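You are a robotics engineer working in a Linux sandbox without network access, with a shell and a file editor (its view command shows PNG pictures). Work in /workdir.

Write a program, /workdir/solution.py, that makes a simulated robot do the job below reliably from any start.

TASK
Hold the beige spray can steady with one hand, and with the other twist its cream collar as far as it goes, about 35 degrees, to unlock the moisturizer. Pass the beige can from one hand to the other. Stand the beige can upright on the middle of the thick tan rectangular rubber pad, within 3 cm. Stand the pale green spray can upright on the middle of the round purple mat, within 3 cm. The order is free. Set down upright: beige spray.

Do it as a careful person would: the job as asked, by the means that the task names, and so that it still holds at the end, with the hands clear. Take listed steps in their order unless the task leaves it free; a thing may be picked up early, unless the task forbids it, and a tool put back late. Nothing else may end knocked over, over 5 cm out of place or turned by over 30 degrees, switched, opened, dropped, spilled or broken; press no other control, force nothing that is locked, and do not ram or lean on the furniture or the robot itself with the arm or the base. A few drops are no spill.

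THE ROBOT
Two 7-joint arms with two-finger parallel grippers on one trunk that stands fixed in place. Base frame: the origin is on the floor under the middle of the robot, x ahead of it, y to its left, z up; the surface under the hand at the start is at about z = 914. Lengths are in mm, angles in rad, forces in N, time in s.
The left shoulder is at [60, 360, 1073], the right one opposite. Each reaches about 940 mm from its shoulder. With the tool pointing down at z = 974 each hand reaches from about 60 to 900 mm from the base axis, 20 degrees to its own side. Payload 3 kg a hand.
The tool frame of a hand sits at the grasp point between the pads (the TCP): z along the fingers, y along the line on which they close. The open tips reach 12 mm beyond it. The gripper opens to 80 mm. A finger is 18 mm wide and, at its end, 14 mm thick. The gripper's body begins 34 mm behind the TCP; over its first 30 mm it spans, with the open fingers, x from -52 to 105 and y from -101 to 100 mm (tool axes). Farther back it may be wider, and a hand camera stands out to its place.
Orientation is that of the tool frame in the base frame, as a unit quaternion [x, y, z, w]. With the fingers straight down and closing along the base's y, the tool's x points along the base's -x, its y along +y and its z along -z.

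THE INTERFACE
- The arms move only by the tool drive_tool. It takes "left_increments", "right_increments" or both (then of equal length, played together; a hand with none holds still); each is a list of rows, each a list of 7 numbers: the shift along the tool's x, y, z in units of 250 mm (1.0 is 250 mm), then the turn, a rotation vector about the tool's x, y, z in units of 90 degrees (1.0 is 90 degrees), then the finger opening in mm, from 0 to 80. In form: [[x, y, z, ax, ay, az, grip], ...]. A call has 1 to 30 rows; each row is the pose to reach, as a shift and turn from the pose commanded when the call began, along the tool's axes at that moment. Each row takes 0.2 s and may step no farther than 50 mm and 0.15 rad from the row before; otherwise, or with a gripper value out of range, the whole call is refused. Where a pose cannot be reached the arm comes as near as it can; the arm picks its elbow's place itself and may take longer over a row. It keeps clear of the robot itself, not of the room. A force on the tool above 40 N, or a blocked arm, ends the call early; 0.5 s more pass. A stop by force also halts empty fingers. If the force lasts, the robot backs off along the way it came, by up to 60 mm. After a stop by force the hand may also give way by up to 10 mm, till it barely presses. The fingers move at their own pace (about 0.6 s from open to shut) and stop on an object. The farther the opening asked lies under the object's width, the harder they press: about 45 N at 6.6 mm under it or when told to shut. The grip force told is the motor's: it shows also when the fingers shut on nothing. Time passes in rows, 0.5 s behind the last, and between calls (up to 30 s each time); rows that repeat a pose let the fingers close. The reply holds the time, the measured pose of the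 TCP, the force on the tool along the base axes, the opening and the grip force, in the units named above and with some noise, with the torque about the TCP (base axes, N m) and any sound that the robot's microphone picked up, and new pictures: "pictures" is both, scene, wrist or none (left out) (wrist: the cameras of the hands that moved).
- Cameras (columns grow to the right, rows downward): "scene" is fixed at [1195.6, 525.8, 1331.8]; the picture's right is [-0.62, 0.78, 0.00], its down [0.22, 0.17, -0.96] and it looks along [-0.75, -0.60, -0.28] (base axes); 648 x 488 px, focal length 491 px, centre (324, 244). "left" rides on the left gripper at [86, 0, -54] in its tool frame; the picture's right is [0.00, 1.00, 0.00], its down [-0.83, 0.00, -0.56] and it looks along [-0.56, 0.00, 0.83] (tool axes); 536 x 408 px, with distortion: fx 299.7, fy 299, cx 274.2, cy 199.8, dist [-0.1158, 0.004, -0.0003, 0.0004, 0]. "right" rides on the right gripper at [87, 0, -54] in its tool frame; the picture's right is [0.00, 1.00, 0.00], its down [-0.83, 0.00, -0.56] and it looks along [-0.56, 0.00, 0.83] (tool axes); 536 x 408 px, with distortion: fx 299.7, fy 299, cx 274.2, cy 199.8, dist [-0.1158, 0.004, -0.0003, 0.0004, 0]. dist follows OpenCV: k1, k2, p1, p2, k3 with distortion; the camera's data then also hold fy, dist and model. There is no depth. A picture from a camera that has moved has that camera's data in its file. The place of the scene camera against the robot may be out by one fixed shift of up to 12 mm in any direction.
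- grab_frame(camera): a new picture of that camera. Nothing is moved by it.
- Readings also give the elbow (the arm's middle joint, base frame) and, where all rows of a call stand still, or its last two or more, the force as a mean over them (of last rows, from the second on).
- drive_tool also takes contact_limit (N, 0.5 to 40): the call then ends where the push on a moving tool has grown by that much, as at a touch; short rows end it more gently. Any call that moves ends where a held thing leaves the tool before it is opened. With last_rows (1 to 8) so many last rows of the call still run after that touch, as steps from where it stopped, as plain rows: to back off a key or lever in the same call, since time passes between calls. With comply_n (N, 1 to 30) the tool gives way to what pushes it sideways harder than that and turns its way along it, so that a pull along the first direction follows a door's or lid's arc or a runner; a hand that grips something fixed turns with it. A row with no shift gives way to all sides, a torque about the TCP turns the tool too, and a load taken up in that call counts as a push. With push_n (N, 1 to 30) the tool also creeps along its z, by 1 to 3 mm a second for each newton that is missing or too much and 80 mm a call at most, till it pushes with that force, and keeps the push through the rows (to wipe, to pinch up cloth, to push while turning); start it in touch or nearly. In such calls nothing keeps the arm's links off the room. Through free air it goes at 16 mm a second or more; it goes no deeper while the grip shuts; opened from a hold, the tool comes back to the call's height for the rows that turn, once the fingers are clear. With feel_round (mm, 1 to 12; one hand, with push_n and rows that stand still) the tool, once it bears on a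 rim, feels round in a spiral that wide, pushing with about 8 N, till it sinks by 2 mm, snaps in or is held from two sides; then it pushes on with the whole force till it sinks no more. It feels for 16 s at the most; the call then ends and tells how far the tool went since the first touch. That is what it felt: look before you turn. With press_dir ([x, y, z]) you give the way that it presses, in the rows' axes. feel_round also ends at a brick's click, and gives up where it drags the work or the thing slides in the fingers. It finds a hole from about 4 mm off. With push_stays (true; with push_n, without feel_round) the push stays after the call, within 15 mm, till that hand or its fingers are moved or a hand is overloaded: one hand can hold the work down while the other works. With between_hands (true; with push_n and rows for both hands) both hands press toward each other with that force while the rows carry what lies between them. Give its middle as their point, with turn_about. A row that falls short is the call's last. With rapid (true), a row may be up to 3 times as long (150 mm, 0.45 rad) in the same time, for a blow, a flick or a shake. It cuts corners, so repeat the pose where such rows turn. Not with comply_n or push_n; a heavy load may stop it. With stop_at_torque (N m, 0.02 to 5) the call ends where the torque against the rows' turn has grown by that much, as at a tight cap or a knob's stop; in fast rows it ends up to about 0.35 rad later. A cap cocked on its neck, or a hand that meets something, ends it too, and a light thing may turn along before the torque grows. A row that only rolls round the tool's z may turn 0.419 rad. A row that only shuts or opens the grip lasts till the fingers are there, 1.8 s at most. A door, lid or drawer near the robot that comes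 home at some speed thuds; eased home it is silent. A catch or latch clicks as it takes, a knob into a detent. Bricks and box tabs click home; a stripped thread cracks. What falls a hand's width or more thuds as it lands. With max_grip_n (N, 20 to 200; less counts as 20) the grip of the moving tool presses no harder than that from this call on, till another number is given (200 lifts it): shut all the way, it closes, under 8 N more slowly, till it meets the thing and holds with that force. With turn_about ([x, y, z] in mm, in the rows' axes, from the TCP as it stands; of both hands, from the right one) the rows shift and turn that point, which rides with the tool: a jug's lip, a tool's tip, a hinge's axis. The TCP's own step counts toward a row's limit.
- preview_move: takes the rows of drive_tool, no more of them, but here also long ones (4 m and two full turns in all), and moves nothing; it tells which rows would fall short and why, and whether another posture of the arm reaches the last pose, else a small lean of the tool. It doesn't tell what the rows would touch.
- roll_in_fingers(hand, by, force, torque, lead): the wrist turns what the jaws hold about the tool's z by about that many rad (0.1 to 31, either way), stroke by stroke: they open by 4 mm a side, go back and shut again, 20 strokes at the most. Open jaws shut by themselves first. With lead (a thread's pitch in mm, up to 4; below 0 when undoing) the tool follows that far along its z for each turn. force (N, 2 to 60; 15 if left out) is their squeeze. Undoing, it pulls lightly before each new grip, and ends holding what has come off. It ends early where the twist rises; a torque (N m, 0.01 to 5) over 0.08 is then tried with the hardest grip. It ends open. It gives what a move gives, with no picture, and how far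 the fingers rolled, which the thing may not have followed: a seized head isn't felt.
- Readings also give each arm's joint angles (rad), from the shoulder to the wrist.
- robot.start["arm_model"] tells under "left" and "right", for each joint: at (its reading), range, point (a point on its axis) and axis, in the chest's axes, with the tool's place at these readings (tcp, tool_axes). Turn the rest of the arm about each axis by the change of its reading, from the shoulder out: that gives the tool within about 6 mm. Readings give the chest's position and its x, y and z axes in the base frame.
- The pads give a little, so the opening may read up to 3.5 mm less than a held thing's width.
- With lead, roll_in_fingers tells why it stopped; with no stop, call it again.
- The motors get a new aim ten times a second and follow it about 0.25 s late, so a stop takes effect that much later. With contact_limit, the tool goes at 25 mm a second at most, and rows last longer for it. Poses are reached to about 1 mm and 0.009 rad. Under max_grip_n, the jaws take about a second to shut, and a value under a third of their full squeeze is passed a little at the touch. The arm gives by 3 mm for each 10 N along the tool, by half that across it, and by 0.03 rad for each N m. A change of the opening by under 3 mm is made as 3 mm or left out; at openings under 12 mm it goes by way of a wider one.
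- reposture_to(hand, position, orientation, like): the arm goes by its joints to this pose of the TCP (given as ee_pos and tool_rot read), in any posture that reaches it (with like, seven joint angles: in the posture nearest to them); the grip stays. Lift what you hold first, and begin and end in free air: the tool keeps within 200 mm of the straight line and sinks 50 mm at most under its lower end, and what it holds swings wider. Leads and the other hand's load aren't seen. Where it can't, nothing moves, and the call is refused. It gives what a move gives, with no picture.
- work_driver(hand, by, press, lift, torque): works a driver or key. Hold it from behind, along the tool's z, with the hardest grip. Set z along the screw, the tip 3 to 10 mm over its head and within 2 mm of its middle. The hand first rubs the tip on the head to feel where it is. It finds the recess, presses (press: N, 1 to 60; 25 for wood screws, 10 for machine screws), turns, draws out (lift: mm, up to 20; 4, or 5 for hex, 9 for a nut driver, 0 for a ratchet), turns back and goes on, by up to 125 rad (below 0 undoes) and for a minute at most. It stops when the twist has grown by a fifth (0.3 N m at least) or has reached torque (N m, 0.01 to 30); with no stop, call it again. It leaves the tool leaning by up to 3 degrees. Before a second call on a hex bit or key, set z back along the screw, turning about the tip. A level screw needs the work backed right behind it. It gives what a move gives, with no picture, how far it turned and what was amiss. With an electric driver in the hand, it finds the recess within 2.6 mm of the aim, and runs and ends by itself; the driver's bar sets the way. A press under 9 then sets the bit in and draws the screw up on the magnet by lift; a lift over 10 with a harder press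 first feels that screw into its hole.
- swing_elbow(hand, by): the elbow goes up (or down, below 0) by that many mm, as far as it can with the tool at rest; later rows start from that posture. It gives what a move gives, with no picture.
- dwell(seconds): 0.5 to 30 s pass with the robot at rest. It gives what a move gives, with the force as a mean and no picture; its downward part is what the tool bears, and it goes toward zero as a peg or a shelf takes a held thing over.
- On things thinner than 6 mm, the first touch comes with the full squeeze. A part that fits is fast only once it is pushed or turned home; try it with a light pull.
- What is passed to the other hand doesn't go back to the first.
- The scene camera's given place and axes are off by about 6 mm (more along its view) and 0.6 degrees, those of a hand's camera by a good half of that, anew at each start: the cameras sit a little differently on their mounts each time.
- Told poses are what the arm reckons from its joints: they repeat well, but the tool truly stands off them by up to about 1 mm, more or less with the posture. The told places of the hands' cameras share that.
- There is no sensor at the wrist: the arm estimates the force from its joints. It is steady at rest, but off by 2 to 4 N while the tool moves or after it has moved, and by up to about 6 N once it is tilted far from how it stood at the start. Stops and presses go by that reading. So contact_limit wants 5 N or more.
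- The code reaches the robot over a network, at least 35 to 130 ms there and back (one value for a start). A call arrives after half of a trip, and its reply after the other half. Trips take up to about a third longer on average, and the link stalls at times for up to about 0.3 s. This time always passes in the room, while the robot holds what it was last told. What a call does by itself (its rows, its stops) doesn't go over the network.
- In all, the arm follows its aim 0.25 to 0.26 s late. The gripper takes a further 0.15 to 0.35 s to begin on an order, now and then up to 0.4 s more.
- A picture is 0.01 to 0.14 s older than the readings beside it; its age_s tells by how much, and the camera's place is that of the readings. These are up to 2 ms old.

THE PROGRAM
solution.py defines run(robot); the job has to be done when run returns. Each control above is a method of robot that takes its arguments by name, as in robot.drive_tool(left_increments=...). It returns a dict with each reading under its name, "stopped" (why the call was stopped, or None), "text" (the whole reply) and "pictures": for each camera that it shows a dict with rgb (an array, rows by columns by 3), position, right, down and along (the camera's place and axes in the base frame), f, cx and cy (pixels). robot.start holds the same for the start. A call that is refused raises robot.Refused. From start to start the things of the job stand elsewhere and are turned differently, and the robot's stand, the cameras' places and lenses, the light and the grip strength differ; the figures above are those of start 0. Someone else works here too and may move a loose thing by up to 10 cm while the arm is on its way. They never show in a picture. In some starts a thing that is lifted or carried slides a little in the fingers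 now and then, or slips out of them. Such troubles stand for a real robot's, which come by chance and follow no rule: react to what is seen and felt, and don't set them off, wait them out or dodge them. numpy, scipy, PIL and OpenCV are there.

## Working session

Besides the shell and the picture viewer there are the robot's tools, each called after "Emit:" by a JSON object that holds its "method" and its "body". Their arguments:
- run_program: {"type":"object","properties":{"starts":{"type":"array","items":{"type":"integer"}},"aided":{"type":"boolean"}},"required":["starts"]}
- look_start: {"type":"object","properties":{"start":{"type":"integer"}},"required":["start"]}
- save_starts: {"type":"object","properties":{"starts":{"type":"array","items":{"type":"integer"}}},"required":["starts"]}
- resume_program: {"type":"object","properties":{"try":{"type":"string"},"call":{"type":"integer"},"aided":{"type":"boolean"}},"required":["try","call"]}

Start 0 reads:
t: 0.0
left_ee_pos: [395.5, 109.3, 1424.2]
left_tool_rot: [0.0, 1.0, 0.0, 0.0]
left_ft_force: [0.0, 0.0, 0.0]
left_ft_torque: [0.0, 0.0, 0.0]
left_grip_width: 79.9
left_grip_force: 0.0
left_joint angles: [0.483, -0.215, 0.124, 1.363, 0.03, 1.991, 0.616]
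left_elbow: [67.0, 344.9, 1399.0]
right_ee_pos: [417.8, -246.6, 1372.1]
right_tool_rot: [0.0, 1.0, 0.0, 0.0]
right_ft_force: [0.0, 0.0, 0.0]
right_ft_torque: [0.0, 0.0, 0.0]
right_grip_width: 79.9
right_grip_force: 0.0
right_joint angles: [0.113, -0.442, 0.127, 1.728, 0.058, 1.852, 0.246]
right_elbow: [-2.1, -355.9, 1393.9]
chest position: [-0.0, 0.1, 1073.0]
chest axes: [[1.0, -0.0002, 0.0], [0.0002, 1.0, 0.0], [0.0, 0.0, 1.0]]
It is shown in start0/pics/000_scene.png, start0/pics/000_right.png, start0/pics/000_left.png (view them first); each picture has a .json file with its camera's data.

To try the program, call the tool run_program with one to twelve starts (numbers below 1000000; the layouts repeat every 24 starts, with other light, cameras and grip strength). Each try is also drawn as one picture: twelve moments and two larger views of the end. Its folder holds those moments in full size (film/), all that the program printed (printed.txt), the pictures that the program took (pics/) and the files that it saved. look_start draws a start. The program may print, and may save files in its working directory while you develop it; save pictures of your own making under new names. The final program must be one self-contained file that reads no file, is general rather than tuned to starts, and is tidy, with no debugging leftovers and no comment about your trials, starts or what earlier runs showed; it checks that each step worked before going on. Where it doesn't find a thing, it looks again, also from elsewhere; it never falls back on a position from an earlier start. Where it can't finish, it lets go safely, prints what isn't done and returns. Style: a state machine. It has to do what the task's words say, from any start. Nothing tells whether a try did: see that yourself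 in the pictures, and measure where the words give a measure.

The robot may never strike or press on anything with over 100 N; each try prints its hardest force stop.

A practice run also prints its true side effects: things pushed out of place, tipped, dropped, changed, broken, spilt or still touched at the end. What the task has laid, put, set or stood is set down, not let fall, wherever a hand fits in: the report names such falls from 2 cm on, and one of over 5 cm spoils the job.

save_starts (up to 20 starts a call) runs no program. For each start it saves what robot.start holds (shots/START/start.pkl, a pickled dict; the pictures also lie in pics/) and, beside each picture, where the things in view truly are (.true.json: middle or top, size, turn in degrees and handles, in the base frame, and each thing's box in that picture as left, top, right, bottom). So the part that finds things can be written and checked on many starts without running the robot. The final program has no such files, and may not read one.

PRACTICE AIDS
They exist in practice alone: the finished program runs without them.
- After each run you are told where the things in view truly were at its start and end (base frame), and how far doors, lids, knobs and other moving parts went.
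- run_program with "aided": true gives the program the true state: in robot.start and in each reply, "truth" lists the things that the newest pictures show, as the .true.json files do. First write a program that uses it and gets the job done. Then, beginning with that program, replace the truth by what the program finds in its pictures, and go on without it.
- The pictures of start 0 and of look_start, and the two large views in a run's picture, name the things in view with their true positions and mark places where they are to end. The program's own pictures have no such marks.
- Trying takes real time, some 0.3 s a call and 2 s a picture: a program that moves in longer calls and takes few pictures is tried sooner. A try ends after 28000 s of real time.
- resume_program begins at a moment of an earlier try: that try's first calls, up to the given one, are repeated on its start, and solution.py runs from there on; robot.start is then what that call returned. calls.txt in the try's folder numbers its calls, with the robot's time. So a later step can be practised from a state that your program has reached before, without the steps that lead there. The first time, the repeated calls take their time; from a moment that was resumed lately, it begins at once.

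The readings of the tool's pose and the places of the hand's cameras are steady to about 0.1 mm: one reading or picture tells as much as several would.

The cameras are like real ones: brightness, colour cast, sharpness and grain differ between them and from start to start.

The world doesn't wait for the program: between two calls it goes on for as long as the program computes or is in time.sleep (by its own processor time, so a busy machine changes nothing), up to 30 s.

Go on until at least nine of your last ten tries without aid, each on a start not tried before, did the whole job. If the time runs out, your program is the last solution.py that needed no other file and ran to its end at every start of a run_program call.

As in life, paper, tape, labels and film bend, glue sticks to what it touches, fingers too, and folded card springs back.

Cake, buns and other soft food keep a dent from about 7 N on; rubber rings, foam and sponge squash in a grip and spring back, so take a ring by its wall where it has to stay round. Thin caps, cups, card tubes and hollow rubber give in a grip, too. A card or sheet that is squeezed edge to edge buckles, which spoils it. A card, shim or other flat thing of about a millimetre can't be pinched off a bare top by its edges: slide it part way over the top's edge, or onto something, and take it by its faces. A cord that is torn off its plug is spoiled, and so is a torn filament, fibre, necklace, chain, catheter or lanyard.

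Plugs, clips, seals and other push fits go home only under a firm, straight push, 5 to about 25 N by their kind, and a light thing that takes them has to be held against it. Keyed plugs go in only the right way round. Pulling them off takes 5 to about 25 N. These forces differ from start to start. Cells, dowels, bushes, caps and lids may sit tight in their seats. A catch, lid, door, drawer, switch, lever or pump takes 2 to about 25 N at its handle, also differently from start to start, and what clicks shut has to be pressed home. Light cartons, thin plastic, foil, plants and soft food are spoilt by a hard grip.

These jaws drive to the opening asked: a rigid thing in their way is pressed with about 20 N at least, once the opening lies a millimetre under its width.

```bash
cd /workdir; ls -laR . | head -50; cat start0/pics/*.json; nproc; free -g; python3 -V; pip list 2>/dev/null
```

```text
.:
total 16
drwxr-xr-x  4 agent agent 4096 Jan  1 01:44 .
drwxr-xr-x 22 root  root  4096 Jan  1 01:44 ..
drwxr-xr-x  2 agent agent 4096 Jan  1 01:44 pics
drwxr-xr-x  3 agent agent 4096 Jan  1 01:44 start0

./pics:
total 8
drwxr-xr-x 2 agent agent 4096 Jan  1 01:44 .
drwxr-xr-x 4 agent agent 4096 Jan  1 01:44 ..

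./start0:
total 12
drwxr-xr-x 3 agent agent 4096 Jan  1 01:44 .
drwxr-xr-x 4 agent agent 4096 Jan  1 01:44 ..
drwxr-xr-x 2 agent agent 4096 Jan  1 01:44 pics

./start0/pics:
total 1092
drwxr-xr-x 2 agent agent   4096 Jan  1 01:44 .
drwxr-xr-x 3 agent agent   4096 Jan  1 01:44 ..
-rw-r--r-- 1 agent agent    268 Jan  1  1970 000_left.json
-rw-r--r-- 1 agent agent 308969 Jan  1  1970 000_left.png
-rw-r--r-- 1 agent agent    272 Jan  1  1970 000_right.json
-rw-r--r-- 1 agent agent 309737 Jan  1  1970 000_right.png
-rw-r--r-- 1 agent agent    197 Jan  1  1970 000_scene.json
-rw-r--r-- 1 agent agent 472537 Jan  1  1970 000_scene.png
{"position": [309.7, 108.9, 1478.0], "right": [0.0014, 1.0, 0.0011], "down": [0.827, -0.0018, 0.5622], "along": [0.5622, 0.0001, -0.827], "f": 299.7, "cx": 274.2, "cy": 199.8, "fy": 299.0, "dist": [-0.1158, 0.004, -0.0003, 0.0004, 0], "model": "radial", "age_s": 0.07}{"position": [331.0, -247.9, 1425.5], "right": [0.0012, 1.0, 0.0011], "down": [0.8269, -0.0015, 0.5624], "along": [0.5624, 0.0003, -0.8269], "f": 299.7, "cx": 274.2, "cy": 199.8, "fy": 299.0, "dist": [-0.1158, 0.004, -0.0003, 0.0004, 0], "model": "radial", "age_s": 0.072}{"position": [1195.6, 525.8, 1331.8], "right": [-0.6211, 0.7837, 0.0], "down": [0.2176, 0.1724, -0.9607], "along": [-0.7529, -0.5967, -0.2776], "f": 491.4, "cx": 324.0, "cy": 244.0, "age_s": 0.071}2
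               total        used        free      shared  buff/cache   available
Mem:               3           0           3           0           0           3
Swap:              0           0           0
Python 3.13.15
```

View /workdir/start0/pics/000_scene.png

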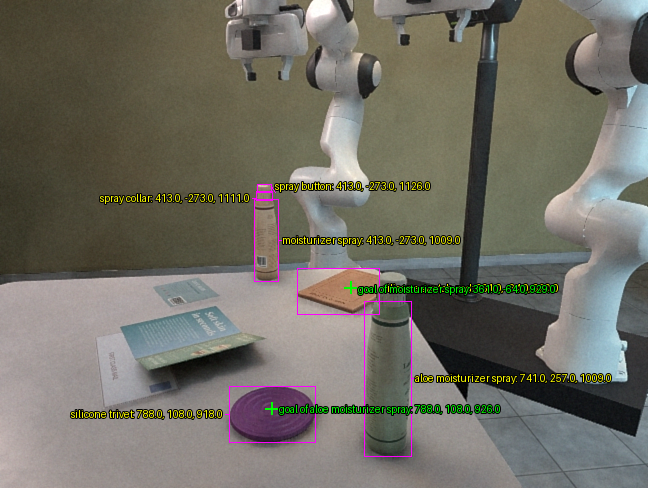

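View /workdir/start0/pics/000_right.png

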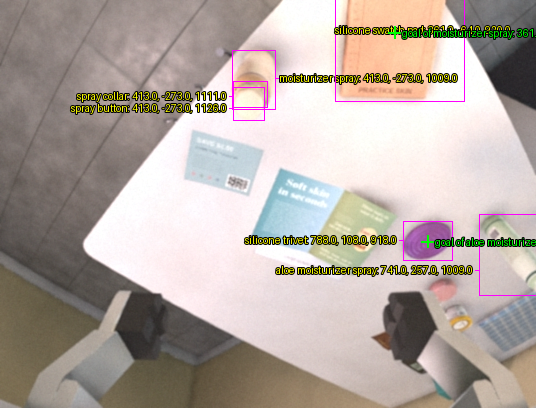

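View /workdir/start0/pics/000_left.png

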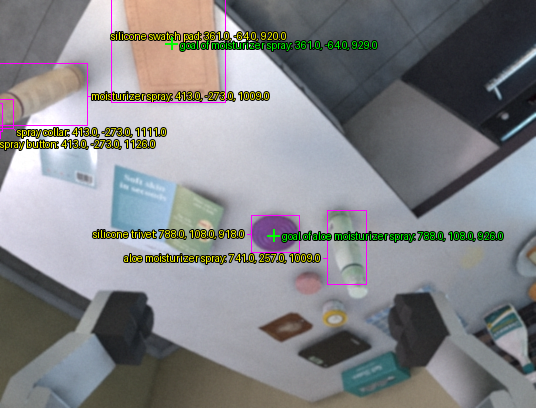

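Emit:
{"method": "save_starts", "body": {"starts": [0,1,2,3,4,5,6,7,8,9,10,11,12,13,14,15,16,17,18,19]}}

```text
shots/0: start.pkl, pics/000_scene.true.json, pics/000_right.true.json, pics/000_left.true.json
shots/1: start.pkl, pics/000_scene.true.json, pics/000_right.true.json, pics/000_left.true.json
shots/2: start.pkl, pics/000_scene.true.json, pics/000_right.true.json, pics/000_left.true.json
shots/3: start.pkl, pics/000_scene.true.json, pics/000_right.true.json, pics/000_left.true.json
shots/4: start.pkl, pics/000_scene.true.json, pics/000_right.true.json, pics/000_left.true.json
shots/5: start.pkl, pics/000_scene.true.json, pics/000_right.true.json, pics/000_left.true.json
shots/6: start.pkl, pics/000_scene.true.json, pics/000_right.true.json, pics/000_left.true.json
shots/7: start.pkl, pics/000_scene.true.json, pics/000_right.true.json, pics/000_left.true.json
shots/8: start.pkl, pics/000_scene.true.json, pics/000_right.true.json, pics/000_left.true.json
shots/9: start.pkl, pics/000_scene.true.json, pics/000_right.true.json, pics/000_left.true.json
shots/10: start.pkl, pics/000_scene.true.json, pics/000_right.true.json, pics/000_left.true.json
shots/11: start.pkl, pics/000_scene.true.json, pics/000_right.true.json, pics/000_left.true.json
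shots/12: start.pkl, pics/000_scene.true.json, pics/000_right.true.json, pics/000_left.true.json
shots/13: start.pkl, pics/000_scene.true.json, pics/000_right.true.json, pics/000_left.true.json
shots/14: start.pkl, pics/000_scene.true.json, pics/000_right.true.json, pics/000_left.true.json
shots/15: start.pkl, pics/000_scene.true.json, pics/000_right.true.json, pics/000_left.true.json
shots/16: start.pkl, pics/000_scene.true.json, pics/000_right.true.json, pics/000_left.true.json
shots/17: start.pkl, pics/000_scene.true.json, pics/000_right.true.json, pics/000_left.true.json
shots/18: start.pkl, pics/000_scene.true.json, pics/000_right.true.json, pics/000_left.true.json
shots/19: start.pkl, pics/000_scene.true.json, pics/000_right.true.json, pics/000_left.true.json
```

```bash
cd /workdir; ls shots shots/0 shots/0/pics; cat shots/0/pics/*.true.json; python3 -c "
import pickle
d=pickle.load(open('shots/0/start.pkl','rb'))
for k,v in d.items():
    if k=='pictures':
        for c,p in v.items(): print(c,{a:(b if a!='rgb' else b.shape) for a,b in p.items()})
    else: print(k,':',v)
"; python3 -c "
import numpy,scipy,cv2,PIL;print(numpy.__version__,scipy.__version__,cv2.__version__,PIL.__version__)"; python3 -c "import matplotlib"; python3 -c "import sklearn"; python3 -c "import torch"; python3 -c "import mujoco"; which gcc
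```

```text
shots:
0
1
10
11
12
13
14
15
16
17
18
19
2
3
4
5
6
7
8
9

shots/0:
pics
start.pkl

shots/0/pics:
000_left.json
000_left.png
000_left.true.json
000_right.json
000_right.png
000_right.true.json
000_scene.json
000_scene.png
000_scene.true.json
{"time_s": 0.0, "things": [{"name": "moisturizer spray", "centre": [413.0, -273.0, 1009.0], "size": [52.0, 52.0, 191.0], "yaw": -36.0, "tilt": 0, "foot_top_z": [914.0, 1105.0], "box": [-9, 63, 87, 125]}, {"name": "spray collar", "centre": [413.0, -273.0, 1111.0], "handles": [[413.0, -273.0, 1113.0]], "moves": "turns", "axis": [0.0, 0.0, 1.0], "pivot": [413.0, -273.0, 1104.0], "now": 0.0, "shut_open": [0.0, 35.0], "box": [-16, 99, 13, 128]}, {"name": "silicone swatch pad", "centre": [361.0, -64.0, 920.0], "size": [150.0, 200.0, 12.0], "yaw": 90.0, "tilt": 0, "foot_top_z": [914.0, 926.0], "box": [111, -27, 225, 102]}, {"name": "aloe moisturizer spray", "centre": [741.0, 257.0, 1009.0], "size": [52.0, 52.0, 191.0], "yaw": -155.0, "tilt": 0, "foot_top_z": [914.0, 1105.0], "box": [327, 210, 366, 284]}, {"name": "silicone trivet", "centre": [788.0, 108.0, 918.0], "size": [116.0, 116.0, 9.0], "yaw": -147.0, "tilt": 0, "foot_top_z": [914.0, 923.0], "box": [251, 215, 299, 252]}, {"name": "spray button", "centre": [413.0, -273.0, 1126.0], "handles": [[413.0, -273.0, 1136.0]], "moves": "slides", "axis": [0.0, 0.0, -1.0], "now": -0.0, "shut_open": [0.0, 4.0], "box": [-23, 103, 2, 131]}]}{"time_s": 0.0, "things": [{"name": "moisturizer spray", "centre": [413.0, -273.0, 1009.0], "size": [52.0, 52.0, 191.0], "yaw": -36.0, "tilt": 0, "foot_top_z": [914.0, 1105.0], "box": [232, 50, 275, 109]}, {"name": "spray collar", "centre": [413.0, -273.0, 1111.0], "handles": [[413.0, -273.0, 1113.0]], "moves": "turns", "axis": [0.0, 0.0, 1.0], "pivot":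 [413.0, -273.0, 1104.0], "now": 0.0, "shut_open": [0.0, 35.0], "box": [233, 81, 267, 107]}, {"name": "silicone swatch pad", "centre": [361.0, -64.0, 920.0], "size": [150.0, 200.0, 12.0], "yaw": 90.0, "tilt": 0, "foot_top_z": [914.0, 926.0], "box": [335, -42, 464, 101]}, {"name": "aloe moisturizer spray", "centre": [741.0, 257.0, 1009.0], "size": [52.0, 52.0, 191.0], "yaw": -155.0, "tilt": 0, "foot_top_z": [914.0, 1105.0], "box": [479, 214, 553, 295]}, {"name": "silicone trivet", "centre": [788.0, 108.0, 918.0], "size": [116.0, 116.0, 9.0], "yaw": -147.0, "tilt": 0, "foot_top_z": [914.0, 923.0], "box": [403, 221, 452, 260]}, {"name": "spray button", "centre": [413.0, -273.0, 1126.0], "handles": [[413.0, -273.0, 1136.0]], "moves": "slides", "axis": [0.0, 0.0, -1.0], "now": -0.0, "shut_open": [0.0, 4.0], "box": [233, 87, 264, 120]}]}{"time_s": 0.0, "things": [{"name": "moisturizer spray", "centre": [413.0, -273.0, 1009.0], "size": [52.0, 52.0, 191.0], "yaw": -36.0, "tilt": 0, "foot_top_z": [914.0, 1105.0], "box": [254, 199, 278, 281]}, {"name": "spray collar", "centre": [413.0, -273.0, 1111.0], "handles": [[413.0, -273.0, 1113.0]], "moves": "turns", "axis": [0.0, 0.0, 1.0], "pivot": [413.0, -273.0, 1104.0], "now": 0.0, "shut_open": [0.0, 35.0], "box": [256, 191, 272, 200]}, {"name": "silicone swatch pad", "centre": [361.0, -64.0, 920.0], "size": [150.0, 200.0, 12.0], "yaw": 90.0, "tilt": 0, "foot_top_z": [914.0, 926.0], "box": [297, 268, 379, 314]}, {"name": "aloe moisturizer spray", "centre": [741.0, 257.0, 1009.0], "size": [52.0, 52.0, 191.0], "yaw": -155.0, "tilt": 0, "foot_top_z": [914.0, 1105.0], "box": [364, 301, 411, 456]}, {"name": "silicone trivet", "centre": [788.0, 108.0, 918.0], "size": [116.0, 116.0, 9.0], "yaw": -147.0, "tilt": 0, "foot_top_z": [914.0, 923.0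], "box": [229, 386, 315, 442]}, {"name": "spray button", "centre": [413.0, -273.0, 1126.0], "handles": [[413.0, -273.0, 1136.0]], "moves": "slides", "axis": [0.0, 0.0, -1.0], "now": -0.0, "shut_open": [0.0, 4.0], "box": [257, 184, 271, 192]}]}stopped : None
text : t: 0.0
left_ee_pos: [395.5, 109.3, 1424.2]
left_tool_rot: [0.0, 1.0, 0.0, 0.0]
left_ft_force: [0.0, 0.0, 0.0]
left_ft_torque: [0.0, 0.0, 0.0]
left_grip_width: 79.9
left_grip_force: 0.0
left_joint angles: [0.483, -0.215, 0.124, 1.363, 0.03, 1.991, 0.616]
left_elbow: [67.0, 344.9, 1399.0]
right_ee_pos: [417.8, -246.6, 1372.1]
right_tool_rot: [0.0, 1.0, 0.0, 0.0]
right_ft_force: [0.0, 0.0, 0.0]
right_ft_torque: [0.0, 0.0, 0.0]
right_grip_width: 79.9
right_grip_force: 0.0
right_joint angles: [0.113, -0.442, 0.127, 1.728, 0.058, 1.852, 0.246]
right_elbow: [-2.1, -355.9, 1393.9]
chest position: [-0.0, 0.1, 1073.0]
chest axes: [[1.0, -0.0002, 0.0], [0.0002, 1.0, 0.0], [0.0, 0.0, 1.0]]
t : 0.0
left_ee_pos : [395.5, 109.3, 1424.2]
left_tool_rot : [0.0, 1.0, 0.0, 0.0]
left_ft_force : [0.0, 0.0, 0.0]
left_ft_torque : [0.0, 0.0, 0.0]
left_grip_width : 79.9
left_grip_force : 0.0
left_joint angles : [0.483, -0.215, 0.124, 1.363, 0.03, 1.991, 0.616]
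left_elbow : [67.0, 344.9, 1399.0]
right_ee_pos : [417.8, -246.6, 1372.1]
right_tool_rot : [0.0, 1.0, 0.0, 0.0]
right_ft_force : [0.0, 0.0, 0.0]
right_ft_torque : [0.0, 0.0, 0.0]
right_grip_width : 79.9
right_grip_force : 0.0
right_joint angles : [0.113, -0.442, 0.127, 1.728, 0.058, 1.852, 0.246]
right_elbow : [-2.1, -355.9, 1393.9]
chest position : [-0.0, 0.1, 1073.0]
chest axes : [[1.0, -0.0002, 0.0], [0.0002, 1.0, 0.0], [0.0, 0.0, 1.0]]
scene {'position': array([1195.6,  525.8, 1331.8]), 'right': array([-0.6211,  0.7837,  0.    ]), 'down': array([ 0.2176,  0.1724, -0.9607]), 'along': array([-0.7529, -0.5967, -0.2776]), 'f': 491.4, 'cx': 324.0, 'cy': 244.0, 'age_s': 0.071, 'rgb': (488, 648, 3)}
right {'position': array([ 331. , -247.9, 1425.5]), 'right': array([0.0012, 1.    , 0.0011]), 'down': array([ 0.8269, -0.0015,  0.5624]), 'along': array([ 5.624e-01,  3.000e-04, -8.269e-01]), 'f': 299.7, 'cx': 274.2, 'cy': 199.8, 'fy': 299.0, 'dist': array([-0.1158,  0.004 , -0.0003,  0.0004,  0.    ]), 'model': 'radial', 'age_s': 0.072, 'rgb': (408, 536, 3)}
left {'position': array([ 309.7,  108.9, 1478. ]), 'right': array([0.0014, 1.    , 0.0011]), 'down': array([ 0.827 , -0.0018,  0.5622]), 'along': array([ 5.622e-01,  1.000e-04, -8.270e-01]), 'f': 299.7, 'cx': 274.2, 'cy': 199.8, 'fy': 299.0, 'dist': array([-0.1158,  0.004 , -0.0003,  0.0004,  0.    ]), 'model': 'radial', 'age_s': 0.07, 'rgb': (408, 536, 3)}
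arm_model : {'left': {'at': [0.48311, -0.21468, 0.12339, 1.36293, 0.0288, 1.99194, 0.61558], 'range': [[-2.86234, 2.86234], [-1.72788, 1.72788], [-2.86234, 2.86234], [0.10472, 3.03687], [-2.86234, 2.86234], [-0.57596, 3.12414], [-3.64774, 2.07694]], 'point': [[60.0, 360.0, 0.0], [60.0, 360.0, 0.0], [0.4, 391.3, 308.8], [66.5, 345.1, 326.2], [323.9, 160.2, 558.3], [323.9, 160.2, 558.3], [395.7, 109.4, 451.2]], 'axis': [[0.0, 0.0, -1.0], [0.4645, 0.8856, 0.0], [0.1886, -0.0989, -0.9771], [0.5675, 0.8229, 0.0262], [-0.7453, 0.527, -0.4084], [0.5774, 0.8165, -0.0001], [0.0004, -0.0002, 1.0]], 'slides': [False, False, False, False, False, False, False], 'tcp': [395.6, 109.5, 351.2], 'tool_axes': [[-1.0, 0.0, 0.0004], [0.0, 1.0, 0.0002], [-0.0004, 0.0002, -1.0]]}, 'right': {'at': [0.11414, -0.44174, 0.12793, 1.72753, 0.0569, 1.85197, 0.24557], 'range': [[-2.86234, 2.86234], [-1.72788, 1.72788], [-2.86234, 2.86234], [0.10472, 3.03687], [-2.86234, 2.86234], [-0.57596, 3.12414], [-3.64774, 2.07694]], 'point': [[60.0, -360.0, 0.0], [60.0, -360.0, 0.0], [-74.2, -375.4, 285.7], [-1.9, -356.5, 320.7], [332.6, -267.8, 506.4], [332.6, -267.8, 506.4], [418.0, -246.3, 399.4]], 'axis': [[0.0, 0.0, 1.0], [-0.1139, 0.9935, 0.0], [-0.4247, -0.0487, 0.904], [-0.2276, 0.9722, -0.0546], [0.9318, 0.2337, 0.2777], [-0.2433, 0.9699, 0.0001], [0.0001, 0.0002, -1.0]], 'slides': [False, False, False, False, False, False, False], 'tcp': [418.0, -246.3, 299.4], 'tool_axes': [[-1.0, -0.0003, -0.0001], [-0.0003, 1.0, 0.0002], [0.0001, 0.0002, -1.0]]}}
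2.3.5 1.16.1 4.12.0 12.3.0Traceback (most recent call last):
  File "<string>", line 1, in <module>
    import matplotlib
ModuleNotFoundError: No module named 'matplotlib'
Traceback (most recent call last):
  File "<string>", line 1, in <module>
    import sklearn
ModuleNotFoundError: No module named 'sklearn'
Traceback (most recent call last):
  File "<string>", line 1, in <module>
    import torch
ModuleNotFoundError: No module named 'torch'
which: no gcc in (/usr/local/sbin:/usr/local/bin:/usr/sbin:/usr/bin:/sbin:/bin)
```

Emit:
{"method": "save_starts", "body": {"starts": [20,21,22,23,24,25,26,27,28,29,30,31,32,33,34,35,36,37,38,39]}}

```text
shots/20: start.pkl, pics/000_scene.true.json, pics/000_right.true.json, pics/000_left.true.json
shots/21: start.pkl, pics/000_scene.true.json, pics/000_right.true.json, pics/000_left.true.json
shots/22: start.pkl, pics/000_scene.true.json, pics/000_right.true.json, pics/000_left.true.json
shots/23: start.pkl, pics/000_scene.true.json, pics/000_right.true.json, pics/000_left.true.json
shots/24: start.pkl, pics/000_scene.true.json, pics/000_right.true.json, pics/000_left.true.json
shots/25: start.pkl, pics/000_scene.true.json, pics/000_right.true.json, pics/000_left.true.json
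shots/26: start.pkl, pics/000_scene.true.json, pics/000_right.true.json, pics/000_left.true.json
shots/27: start.pkl, pics/000_scene.true.json, pics/000_right.true.json, pics/000_left.true.json
shots/28: start.pkl, pics/000_scene.true.json, pics/000_right.true.json, pics/000_left.true.json
shots/29: start.pkl, pics/000_scene.true.json, pics/000_right.true.json, pics/000_left.true.json
shots/30: start.pkl, pics/000_scene.true.json, pics/000_right.true.json, pics/000_left.true.json
shots/31: start.pkl, pics/000_scene.true.json, pics/000_right.true.json, pics/000_left.true.json
shots/32: start.pkl, pics/000_scene.true.json, pics/000_right.true.json, pics/000_left.true.json
shots/33: start.pkl, pics/000_scene.true.json, pics/000_right.true.json, pics/000_left.true.json
shots/34: start.pkl, pics/000_scene.true.json, pics/000_right.true.json, pics/000_left.true.json
shots/35: start.pkl, pics/000_scene.true.json, pics/000_right.true.json, pics/000_left.true.json
shots/36: start.pkl, pics/000_scene.true.json, pics/000_right.true.json, pics/000_left.true.json
shots/37: start.pkl, pics/000_scene.true.json, pics/000_right.true.json, pics/000_left.true.json
shots/38: start.pkl, pics/000_scene.true.json, pics/000_right.true.json, pics/000_left.true.json
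shots/39: start.pkl, pics/000_scene.true.json, pics/000_right.true.json, pics/000_left.true.json
```

```bash
cd /workdir; mkdir -p dev view; cat > dev/common.py <<'E'
import pickle, json, numpy as np, glob, os, cv2
def load(s):
    d=pickle.load(open(f'/workdir/shots/{s}/start.pkl','rb'))
    T={}
    for c in ('scene','left','right'):
        for t in json.load(open(f'/workdir/shots/{s}/pics/000_{c}.true.json'))['things']:
            T.setdefault(t['name'],dict(t,boxes={}))['boxes'][c]=t['box']
    return d,T
def starts():
    return sorted(int(x) for x in os.listdir('/workdir/shots'))
def save(name,rgb):
    cv2.imwrite('/workdir/view/'+name,np.ascontiguousarray(rgb[...,::-1]))
def grid(ims,n):
    h=max(i.shape[0] for i in ims); w=max(i.shape[1] for i in ims)
    rows=(len(ims)+n-1)//n
    G=np.zeros((rows*h,n*w,3),np.uint8)
    for k,i in enumerate(ims):
        G[k//n*h:k//n*h+i.shape[0],k%n*w:k%n*w+i.shape[1]]=i
    return G
def label(im,t):
    im=np.ascontiguousarray(im.copy()); cv2.putText(im,str(t),(5,20),0,0.7,(255,0,0),2); return im
E
cat > dev/list.py <<'E'
from common import *
for s in starts():
    d,T=load(s)
    print(s,'L',d['left_ee_pos'],'R',d['right_ee_pos'],'ch',d['chest position'],'cam',d['pictures']['scene']['position'],d['pictures']['scene']['f'], d['arm_model']['left']['point'][0], d['arm_model']['right']['point'][0])
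    for n,t in T.items():
        print('    ',n,t['centre'],t.get('size'),t.get('yaw'),t.get('foot_top_z'),t.get('shut_open'),t.get('axis'),list(t['boxes']))
E
cd dev; python3 list.py
```

```text
0 L [395.5, 109.3, 1424.2] R [417.8, -246.6, 1372.1] ch [-0.0, 0.1, 1073.0] cam [1195.6  525.8 1331.8] 491.4 [60.0, 360.0, 0.0] [60.0, -360.0, 0.0]
     moisturizer spray [413.0, -273.0, 1009.0] [52.0, 52.0, 191.0] -36.0 [914.0, 1105.0] None None ['scene', 'left', 'right']
     spray collar [413.0, -273.0, 1111.0] None None None [0.0, 35.0] [0.0, 0.0, 1.0] ['scene', 'left', 'right']
     silicone swatch pad [361.0, -64.0, 920.0] [150.0, 200.0, 12.0] 90.0 [914.0, 926.0] None None ['scene', 'left', 'right']
     aloe moisturizer spray [741.0, 257.0, 1009.0] [52.0, 52.0, 191.0] -155.0 [914.0, 1105.0] None None ['scene', 'left', 'right']
     silicone trivet [788.0, 108.0, 918.0] [116.0, 116.0, 9.0] -147.0 [914.0, 923.0] None None ['scene', 'left', 'right']
     spray button [413.0, -273.0, 1126.0] None None None [0.0, 4.0] [0.0, 0.0, -1.0] ['scene', 'left', 'right']
1 L [330.0, 64.4, 1416.8] R [395.7, -347.8, 1392.2] ch [-0.0, 0.1, 1072.9] cam [1419.   124.8 1428.7] 521.8 [60.0, 360.0, 0.0] [60.0, -360.0, 0.0]
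     moisturizer spray [493.0, -320.0, 1009.0] [52.0, 52.0, 191.0] -159.0 [914.0, 1105.0] None None ['scene', 'left', 'right']
     spray collar [493.0, -320.0, 1111.0] None None None [0.0, 35.0] [0.0, 0.0, 1.0] ['scene', 'left', 'right']
     silicone swatch pad [424.0, -82.0, 920.0] [150.0, 200.0, 12.0] 90.0 [914.0, 926.0] None None ['scene', 'left', 'right']
     aloe moisturizer spray [514.0, 67.0, 1009.0] [52.0, 52.0, 191.0] 48.0 [914.0, 1105.0] None None ['scene', 'left', 'right']
     silicone trivet [755.0, 235.0, 918.0] [116.0, 116.0, 9.0] 28.0 [914.0, 923.0] None None ['scene', 'left', 'right']
     spray button [493.0, -320.0, 1126.0] None None None [0.0, 4.0] [0.0, 0.0, -1.0] ['scene', 'left', 'right']
     aloe spray button [514.0, 67.0, 1126.0] None None None [0.0, 4.0] [0.0, 0.0, -1.0] ['scene', 'left', 'right']
     aloe spray collar [514.0, 67.0, 1111.0] None None None [0.0, 35.0] [0.0, 0.0, 1.0] ['scene', 'left', 'right']Traceback (most recent call last):
  File "/workdir/dev/list.py", line 3, in <module>
    d,T=load(s)
        ~~~~^^^
  File "/workdir/dev/common.py", line 7, in load
    T.setdefault(t['name'],dict(t,boxes={}))['boxes'][c]=t['box']
                                                         ~^^^^^^^
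KeyError: 'box'
```

```bash
cd /workdir/dev; sed -i "s/\['boxes'\]\[c\]=t\['box'\]/['boxes'][c]=t.get('box')/" common.py; cat > list.py <<'E'
from common import *
ab={'moisturizer spray':'B','silicone swatch pad':'P','aloe moisturizer spray':'G','silicone trivet':'M'}
for s in starts():
    d,T=load(s)
    print(s,'L',d['left_ee_pos'],'R',d['right_ee_pos'],'ch',d['chest position'][2],'cam',d['pictures']['scene']['position'],d['pictures']['scene']['f'], d['arm_model']['left']['point'][0])
    print('     ',' | '.join(f"{ab[n]} {[int(x) for x in t['centre']]} {[int(x) for x in t['size']]} {t['yaw']:.0f} {''.join(c[0] for c,b in t['boxes'].items() if b)}" for n,t in sorted(T.items()) if n in ab), [n for n in T if n not in ab and 'collar' not in n and 'button' not in n], T['spray collar']['axis'][2],T['spray collar']['shut_open'])
E
python3 list.py
```

```text
0 L [395.5, 109.3, 1424.2] R [417.8, -246.6, 1372.1] ch 1073.0 cam [1195.6  525.8 1331.8] 491.4 [60.0, 360.0, 0.0]
      G [741, 257, 1009] [52, 52, 191] -155 slr | B [413, -273, 1009] [52, 52, 191] -36 slr | P [361, -64, 920] [150, 200, 12] 90 slr | M [788, 108, 918] [116, 116, 9] -147 slr [] 1.0 [0.0, 35.0]
1 L [330.0, 64.4, 1416.8] R [395.7, -347.8, 1392.2] ch 1072.9 cam [1419.   124.8 1428.7] 521.8 [60.0, 360.0, 0.0]
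      G [514, 67, 1009] [52, 52, 191] 48 slr | B [493, -320, 1009] [52, 52, 191] -159 slr | P [424, -82, 920] [150, 200, 12] 90 slr | M [755, 235, 918] [116, 116, 9] 28 slr [] 1.0 [0.0, 35.0]
2 L [439.7, 205.2, 1392.1] R [431.4, -223.0, 1380.5] ch 1072.9 cam [1309.1  462.2 1357.1] 488.1 [60.0, 360.0, 0.0]
      G [545, 117, 1009] [52, 52, 191] 149 slr | B [293, -107, 1009] [52, 52, 191] 84 slr | P [439, 13, 920] [150, 200, 12] 135 slr | M [735, 289, 918] [116, 116, 9] 62 slr [] 1.0 [0.0, 35.0]
3 L [458.5, 158.7, 1389.9] R [496.7, -268.4, 1369.5] ch 1072.8 cam [1515.6  389.6 1410.7] 571.3 [60.0, 360.0, 0.0]
      G [682, 275, 1009] [52, 52, 191] 79 slr | B [467, -248, 1009] [52, 52, 191] 101 slr | P [486, 12, 920] [150, 200, 12] -172 slr | M [825, 457, 918] [116, 116, 9] -32 slr [] 1.0 [0.0, 35.0]
4 L [471.8, 112.3, 1370.6] R [442.0, -281.9, 1396.1] ch 1073.2 cam [1413.4 -122.9 1379.7] 602.2 [60.0, 360.0, 0.0]
      G [612, 189, 1009] [52, 52, 191] -89 slr | B [410, -206, 1009] [52, 52, 191] -166 slr | P [523, -54, 920] [150, 200, 12] -129 slr | M [768, 221, 918] [116, 116, 9] 99 slr [] 1.0 [0.0, 35.0]
5 L [468.3, 125.4, 1378.9] R [301.4, -148.2, 1459.7] ch 1072.9 cam [  912.4 -1132.1  1663.2] 670.4 [60.0, 360.0, 0.0]
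      G [717, 208, 1009] [52, 52, 191] 159 slr | B [342, -196, 1009] [52, 52, 191] 53 slr | P [525, 7, 920] [150, 200, 12] -168 slr | M [839, 276, 918] [116, 116, 9] -140 slr [] 1.0 [0.0, 35.0]
6 L [410.5, 15.9, 1367.8] R [392.2, -285.9, 1378.4] ch 1073.1 cam [ 358.1  880.1 1523.4] 496.4 [60.0, 360.0, 0.0]
      G [796, 35, 1009] [52, 52, 191] -102 slr | B [409, -305, 1009] [52, 52, 191] 132 slr | P [392, -68, 920] [150, 200, 12] 49 slr | M [655, 268, 918] [116, 116, 9] 107 slr [] 1.0 [0.0, 35.0]
7 L [466.4, 133.8, 1376.4] R [376.7, -163.5, 1447.4] ch 1073.1 cam [1040.5 -664.9 1375.9] 608.9 [60.0, 360.0, 0.0]
      G [786, 226, 1009] [52, 52, 191] 58 slr | B [442, -224, 1009] [52, 52, 191] -126 slr | P [547, 154, 920] [150, 200, 12] -49 slr | M [682, 325, 918] [116, 116, 9] -91 slr [] 1.0 [0.0, 35.0]
8 L [306.2, 137.6, 1460.7] R [464.4, -140.3, 1369.2] ch 1072.9 cam [1106.3 -675.6 1487.1] 511.0 [60.0, 360.0, 0.0]
      G [718, 217, 1009] [52, 52, 191] -173 slr | B [351, -148, 1009] [52, 52, 191] -178 slr | P [479, 73, 920] [150, 200, 12] 160 slr | M [926, 448, 918] [116, 116, 9] -151 slr [] 1.0 [0.0, 35.0]
9 L [332.4, 46.6, 1444.9] R [375.8, -307.1, 1465.1] ch 1072.9 cam [1156.1  483.6 1359.1] 476.3 [60.0, 360.0, 0.0]
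      G [731, 85, 1009] [52, 52, 191] 71 slr | B [445, -272, 1009] [52, 52, 191] 77 slr | P [499, -53, 920] [150, 200, 12] 27 slr | M [628, 178, 918] [116, 116, 9] -114 slr [] 1.0 [0.0, 35.0]
10 L [313.5, 120.1, 1449.2] R [453.5, -172.3, 1391.9] ch 1073.1 cam [ 133.9  959.4 1344.9] 563.4 [60.0, 360.0, 0.0]
      G [808, 131, 1009] [52, 52, 191] -163 slr | B [414, -158, 1009] [52, 52, 191] 17 slr | P [528, 148, 920] [150, 200, 12] -147 slr | M [823, 321, 918] [116, 116, 9] -92 slr [] 1.0 [0.0, 35.0]
11 L [398.2, 100.0, 1398.9] R [382.3, -298.4, 1449.2] ch 1072.9 cam [  -47.  -1056.7  1586.5] 670.4 [60.0, 360.0, 0.0]
      G [899, 20, 1009] [52, 52, 191] -30 slr | B [500, -271, 1009] [52, 52, 191] 30 slr | P [547, 52, 920] [150, 200, 12] 154 slr | M [667, 241, 918] [116, 116, 9] -138 slr [] 1.0 [0.0, 35.0]
12 L [361.9, 323.0, 1465.5] R [480.6, -64.6, 1343.9] ch 1073.0 cam [1521.7  299.5 1444.8] 508.5 [60.0, 360.0, 0.0]
      G [786, 107, 1009] [52, 52, 191] 62 slr | B [332, 56, 1009] [52, 52, 191] 3 slr | P [593, 194, 920] [150, 200, 12] -102 slr | M [907, 392, 918] [116, 116, 9] -102 slr [] 1.0 [0.0, 35.0]
13 L [332.7, 47.3, 1416.9] R [398.9, -276.4, 1440.5] ch 1073.0 cam [ 363.5  852.9 1446.2] 521.0 [60.0, 360.0, 0.0]
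      G [880, 103, 1009] [52, 52, 191] 93 slr | B [422, -269, 1009] [52, 52, 191] -96 slr | P [389, -4, 920] [150, 200, 12] -30 slr | M [687, 182, 918] [116, 116, 9] 128 slr [] 1.0 [0.0, 35.0]
14 L [330.0, 62.9, 1440.8] R [354.1, -207.9, 1468.3] ch 1072.9 cam [1086.4 -564.  1467.8] 596.7 [60.0, 360.0, 0.0]
      G [566, 185, 1009] [52, 52, 191] 51 slr | B [381, -223, 1009] [52, 52, 191] -63 slr | P [441, 16, 920] [150, 200, 12] 176 slr | M [686, 253, 918] [116, 116, 9] 82 slr [] 1.0 [0.0, 35.0]
15 L [399.3, 95.1, 1417.4] R [468.3, -380.4, 1375.7] ch 1072.9 cam [1392.4  212.7 1431.8] 439.1 [60.0, 360.0, 0.0]
      G [620, 187, 1009] [52, 52, 191] 71 slr | B [572, -270, 1009] [52, 52, 191] -167 slr | P [390, -108, 920] [150, 200, 12] 122 slr | M [902, 32, 918] [116, 116, 9] 133 slr [] 1.0 [0.0, 35.0]
16 L [406.0, 60.3, 1391.3] R [321.0, -256.4, 1474.1] ch 1073.0 cam [1078.4 -627.2 1412.8] 599.1 [60.0, 360.0, 0.0]
      G [544, 127, 1009] [52, 52, 191] -83 slr | B [450, -297, 1009] [52, 52, 191] -12 slr | P [400, -10, 920] [150, 200, 12] -24 slr | M [653, 286, 918] [116, 116, 9] 145 slr [] 1.0 [0.0, 35.0]
17 L [384.2, 142.0, 1424.7] R [544.5, -283.4, 1369.0] ch 1072.9 cam [1242.4 -578.5 1416.3] 639.1 [60.0, 360.0, 0.0]
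      G [785, 219, 1009] [52, 52, 191] 126 slr | B [485, -126, 1009] [52, 52, 191] -67 slr | P [381, -22, 920] [150, 200, 12] -52 slr | M [837, 377, 918] [116, 116, 9] -9 slr [] 1.0 [0.0, 35.0]
18 L [470.5, 116.0, 1376.6] R [479.4, -279.9, 1403.3] ch 1073.1 cam [1385.7 -309.9 1386.8] 572.8 [60.0, 360.0, 0.0]
      G [651, -65, 1009] [52, 52, 191] 48 slr | B [554, -185, 1009] [52, 52, 191] -33 slr | P [414, -76, 920] [150, 200, 12] -32 slr | M [791, 312, 918] [116, 116, 9] 16 slr [] 1.0 [0.0, 35.0]
19 L [404.4, 68.3, 1394.5] R [359.7, -325.9, 1410.1] ch 1072.8 cam [ 782.7 -812.2 1332.5] 500.1 [60.0, 360.0, 0.0]
      G [598, 25, 1009] [52, 52, 191] 28 slr | B [414, -268, 1009] [52, 52, 191] 91 slr | P [337, -91, 920] [150, 200, 12] 99 slr | M [677, 275, 918] [116, 116, 9] 79 slr [] 1.0 [0.0, 35.0]
20 L [330.1, 61.9, 1434.8] R [523.8, -345.6, 1364.9] ch 1073.0 cam [ -25.2  818.4 1422. ] 654.1 [60.0, 360.0, 0.0]
      G [566, 185, 1009] [52, 52, 191] 176 slr | B [445, -291, 1009] [52, 52, 191] -117 slr | P [494, 51, 920] [150, 200, 12] -146 slr | M [870, 329, 918] [116, 116, 9] -111 slr [] 1.0 [0.0, 35.0]
21 L [419.0, 244.5, 1376.7] R [454.4, -169.7, 1406.7] ch 1073.1 cam [1247.8 -490.1 1467.4] 570.3 [60.0, 360.0, 0.0]
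      G [702, 371, 1009] [52, 52, 191] -72 slr | B [494, -125, 1009] [52, 52, 191] -53 slr | P [503, 104, 920] [150, 200, 12] 153 slr | M [897, 381, 918] [116, 116, 9] -173 slr [] 1.0 [0.0, 35.0]
22 L [473.0, 267.4, 1397.4] R [447.6, -187.7, 1381.8] ch 1073.0 cam [1409.9 -219.2 1349.2] 530.2 [60.0, 360.0, 0.0]
      G [724, 260, 1009] [52, 52, 191] 149 slr | B [368, -60, 1009] [52, 52, 191] -8 slr | P [578, 25, 920] [150, 200, 12] -68 slr | M [841, 192, 918] [116, 116, 9] -19 slr [] 1.0 [0.0, 35.0]
23 L [379.7, 155.8, 1430.2] R [423.7, -236.5, 1378.3] ch 1072.9 cam [1240.7 -956.9 1491.6] 670.4 [60.0, 360.0, 0.0]
      G [590, 257, 1009] [52, 52, 191] -79 slr | B [477, -226, 1009] [52, 52, 191] -120 slr | P [348, -62, 920] [150, 200, 12] 72 slr | M [778, 336, 918] [116, 116, 9] -130 slr [] 1.0 [0.0, 35.0]
24 L [405.8, 61.8, 1366.3] R [339.9, -230.8, 1464.4] ch 1073.1 cam [1699.4  -21.6 1404.7] 670.4 [60.0, 360.0, 0.0]
      G [741, 257, 1009] [52, 52, 191] -155 slr | B [413, -273, 1009] [52, 52, 191] -36 slr | P [361, -64, 920] [150, 200, 12] 90 slr | M [788, 108, 918] [116, 116, 9] -147 slr [] 1.0 [0.0, 35.0]
25 L [333.2, 42.5, 1416.9] R [392.8, -284.8, 1439.0] ch 1073.0 cam [1441.6   46.1 1357.7] 545.6 [60.0, 360.0, 0.0]
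      G [514, 67, 1009] [52, 52, 191] 48 slr | B [493, -320, 1009] [52, 52, 191] -159 slr | P [424, -82, 920] [150, 200, 12] 90 slr | M [755, 235, 918] [116, 116, 9] 28 slr [] 1.0 [0.0, 35.0]
26 L [434.2, 216.0, 1381.4] R [369.2, -179.8, 1432.8] ch 1073.3 cam [1285.7 -779.8 1647.6] 670.4 [60.0, 360.0, 0.0]
      G [545, 117, 1009] [52, 52, 191] 149 slr | B [293, -108, 1009] [52, 52, 191] 84 slr | P [439, 13, 920] [150, 200, 12] 135 slr | M [735, 289, 918] [116, 116, 9] 62 slr [] 1.0 [0.0, 35.0]
27 L [446.2, 190.1, 1418.6] R [490.9, -205.9, 1379.4] ch 1073.0 cam [ 206.1 1032.3 1467.5] 580.7 [60.0, 360.0, 0.0]
      G [682, 275, 1009] [52, 52, 191] 79 slr | B [467, -248, 1009] [52, 52, 191] 101 slr | P [486, 12, 920] [150, 200, 12] -172 slr | M [825, 457, 918] [116, 116, 9] -32 slr [] 1.0 [0.0, 35.0]
28 L [397.6, 101.3, 1386.3] R [439.7, -204.5, 1405.8] ch 1073.2 cam [1428.    33.4 1360.6] 598.2 [60.0, 360.0, 0.0]
      G [612, 189, 1009] [52, 52, 191] -89 slr | B [410, -206, 1009] [52, 52, 191] -166 slr | P [523, -54, 920] [150, 200, 12] -129 slr | M [768, 221, 918] [116, 116, 9] 99 slr [] 1.0 [0.0, 35.0]
29 L [395.2, 112.0, 1392.5] R [367.6, -183.0, 1437.6] ch 1073.0 cam [ 988.8 -789.4 1376.4] 578.2 [60.0, 360.0, 0.0]
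      G [717, 208, 1009] [52, 52, 191] 159 slr | B [341, -196, 1009] [52, 52, 191] 52 slr | P [525, 7, 920] [150, 200, 12] -168 slr | M [839, 276, 918] [116, 116, 9] -140 slr [] 1.0 [0.0, 35.0]
30 L [333.6, 42.0, 1419.3] R [488.6, -464.3, 1391.9] ch 1073.0 cam [1359.3 -382.8 1358.1] 545.0 [60.0, 360.0, 0.0]
      G [796, 35, 1009] [52, 52, 191] -102 slr | B [409, -305, 1009] [52, 52, 191] 132 slr | P [392, -68, 920] [150, 200, 12] 49 slr | M [655, 268, 918] [116, 116, 9] 107 slr [] 1.0 [0.0, 35.0]
31 L [317.2, 110.6, 1467.4] R [378.5, -158.1, 1431.7] ch 1072.9 cam [ 917.5 -744.5 1378. ] 604.6 [60.0, 360.0, 0.0]
      G [786, 226, 1009] [52, 52, 191] 58 slr | B [442, -224, 1009] [52, 52, 191] -126 slr | P [547, 154, 920] [150, 200, 12] -49 slr | M [682, 325, 918] [116, 116, 9] -91 slr [] 1.0 [0.0, 35.0]
32 L [429.4, 226.9, 1408.8] R [462.4, -146.1, 1397.2] ch 1073.1 cam [1351.  -495.5 1365.7] 532.7 [60.0, 360.0, 0.0]
      G [718, 217, 1009] [52, 52, 191] -173 slr | B [351, -148, 1009] [52, 52, 191] -179 slr | P [479, 73, 920] [150, 200, 12] 160 slr | M [926, 448, 918] [116, 116, 9] -151 slr [] 1.0 [0.0, 35.0]
33 L [399.5, 96.3, 1391.5] R [372.8, -311.4, 1386.9] ch 1073.0 cam [  80.2  753.5 1403.6] 605.3 [60.0, 360.0, 0.0]
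      G [731, 85, 1009] [52, 52, 191] 71 slr | B [445, -272, 1009] [52, 52, 191] 77 slr | P [499, -53, 920] [150, 200, 12] 27 slr | M [628, 178, 918] [116, 116, 9] -114 slr [] 1.0 [0.0, 35.0]
34 L [364.7, 188.7, 1456.3] R [308.8, -132.2, 1471.3] ch 1073.1 cam [ 126.4  936.  1434.1] 564.8 [60.0, 360.0, 0.0]
      G [808, 131, 1009] [52, 52, 191] -163 slr | B [414, -158, 1009] [52, 52, 191] 17 slr | P [528, 148, 920] [150, 200, 12] -147 slr | M [823, 321, 918] [116, 116, 9] -92 slr [] 1.0 [0.0, 35.0]
35 L [321.0, 99.4, 1445.5] R [382.7, -298.1, 1416.0] ch 1073.1 cam [ 473.8  818.7 1531.1] 451.6 [60.0, 360.0, 0.0]
      G [899, 20, 1009] [52, 52, 191] -30 slr | B [500, -271, 1009] [52, 52, 191] 30 slr | P [547, 52, 920] [150, 200, 12] 154 slr | M [667, 241, 918] [116, 116, 9] -139 slr [] 1.0 [0.0, 35.0]
36 L [348.9, 216.9, 1462.6] R [335.1, -22.3, 1434.7] ch 1073.1 cam [1186.4 -614.9 1351.1] 613.3 [60.0, 360.0, 0.0]
      G [786, 107, 1009] [52, 52, 191] 62 slr | B [332, 56, 1009] [52, 52, 191] 3 slr | P [593, 194, 920] [150, 200, 12] -103 slr | M [907, 392, 918] [116, 116, 9] -102 slr [] 1.0 [0.0, 35.0]
37 L [396.3, 108.0, 1400.7] R [485.1, -408.0, 1365.6] ch 1073.1 cam [  373.8 -1201.9  1486.2] 670.4 [60.0, 360.0, 0.0]
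      G [880, 102, 1009] [52, 52, 191] 93 slr | B [422, -269, 1009] [52, 52, 191] -96 slr | P [389, -4, 920] [150, 200, 12] -30 slr | M [687, 182, 918] [116, 116, 9] 128 slr [] 1.0 [0.0, 35.0]
38 L [470.9, 115.9, 1343.9] R [464.0, -326.0, 1391.7] ch 1072.9 cam [  79.7  800.6 1477.8] 615.3 [60.0, 360.0, 0.0]
      G [566, 185, 1009] [52, 52, 191] 51 slr | B [381, -223, 1009] [52, 52, 191] -63 slr | P [441, 16, 920] [150, 200, 12] 176 slr | M [686, 253, 918] [116, 116, 9] 82 slr [] 1.0 [0.0, 35.0]
39 L [476.9, 87.8, 1364.5] R [397.9, -277.5, 1421.3] ch 1073.0 cam [1347.2 -381.3 1407.3] 453.2 [60.0, 360.0, 0.0]
      G [620, 187, 1009] [52, 52, 191] 71 slr | B [572, -269, 1009] [52, 52, 191] -167 slr | P [390, -107, 920] [150, 200, 12] 122 slr | M [902, 32, 918] [116, 116, 9] 133 slr [] 1.0 [0.0, 35.0]
```

```bash
cd /workdir/dev; cat > mont.py <<'E'
from common import *
for k in range(4):
    ims=[label(load(s)[0]['pictures']['scene']['rgb'],s) for s in range(k*6,k*6+6)]
    save(f'scene{k}.png',grid(ims,3))
for k in range(2):
    ims=[label(load(s)[0]['pictures']['left']['rgb'],s) for s in range(k*12,k*12+12)]
    save(f'left{k}.png',grid(ims,4))
    ims=[label(load(s)[0]['pictures']['right']['rgb'],s) for s in range(k*12,k*12+12)]
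    save(f'right{k}.png',grid(ims,4))
E
python3 mont.py
```

```text
(no output)
```

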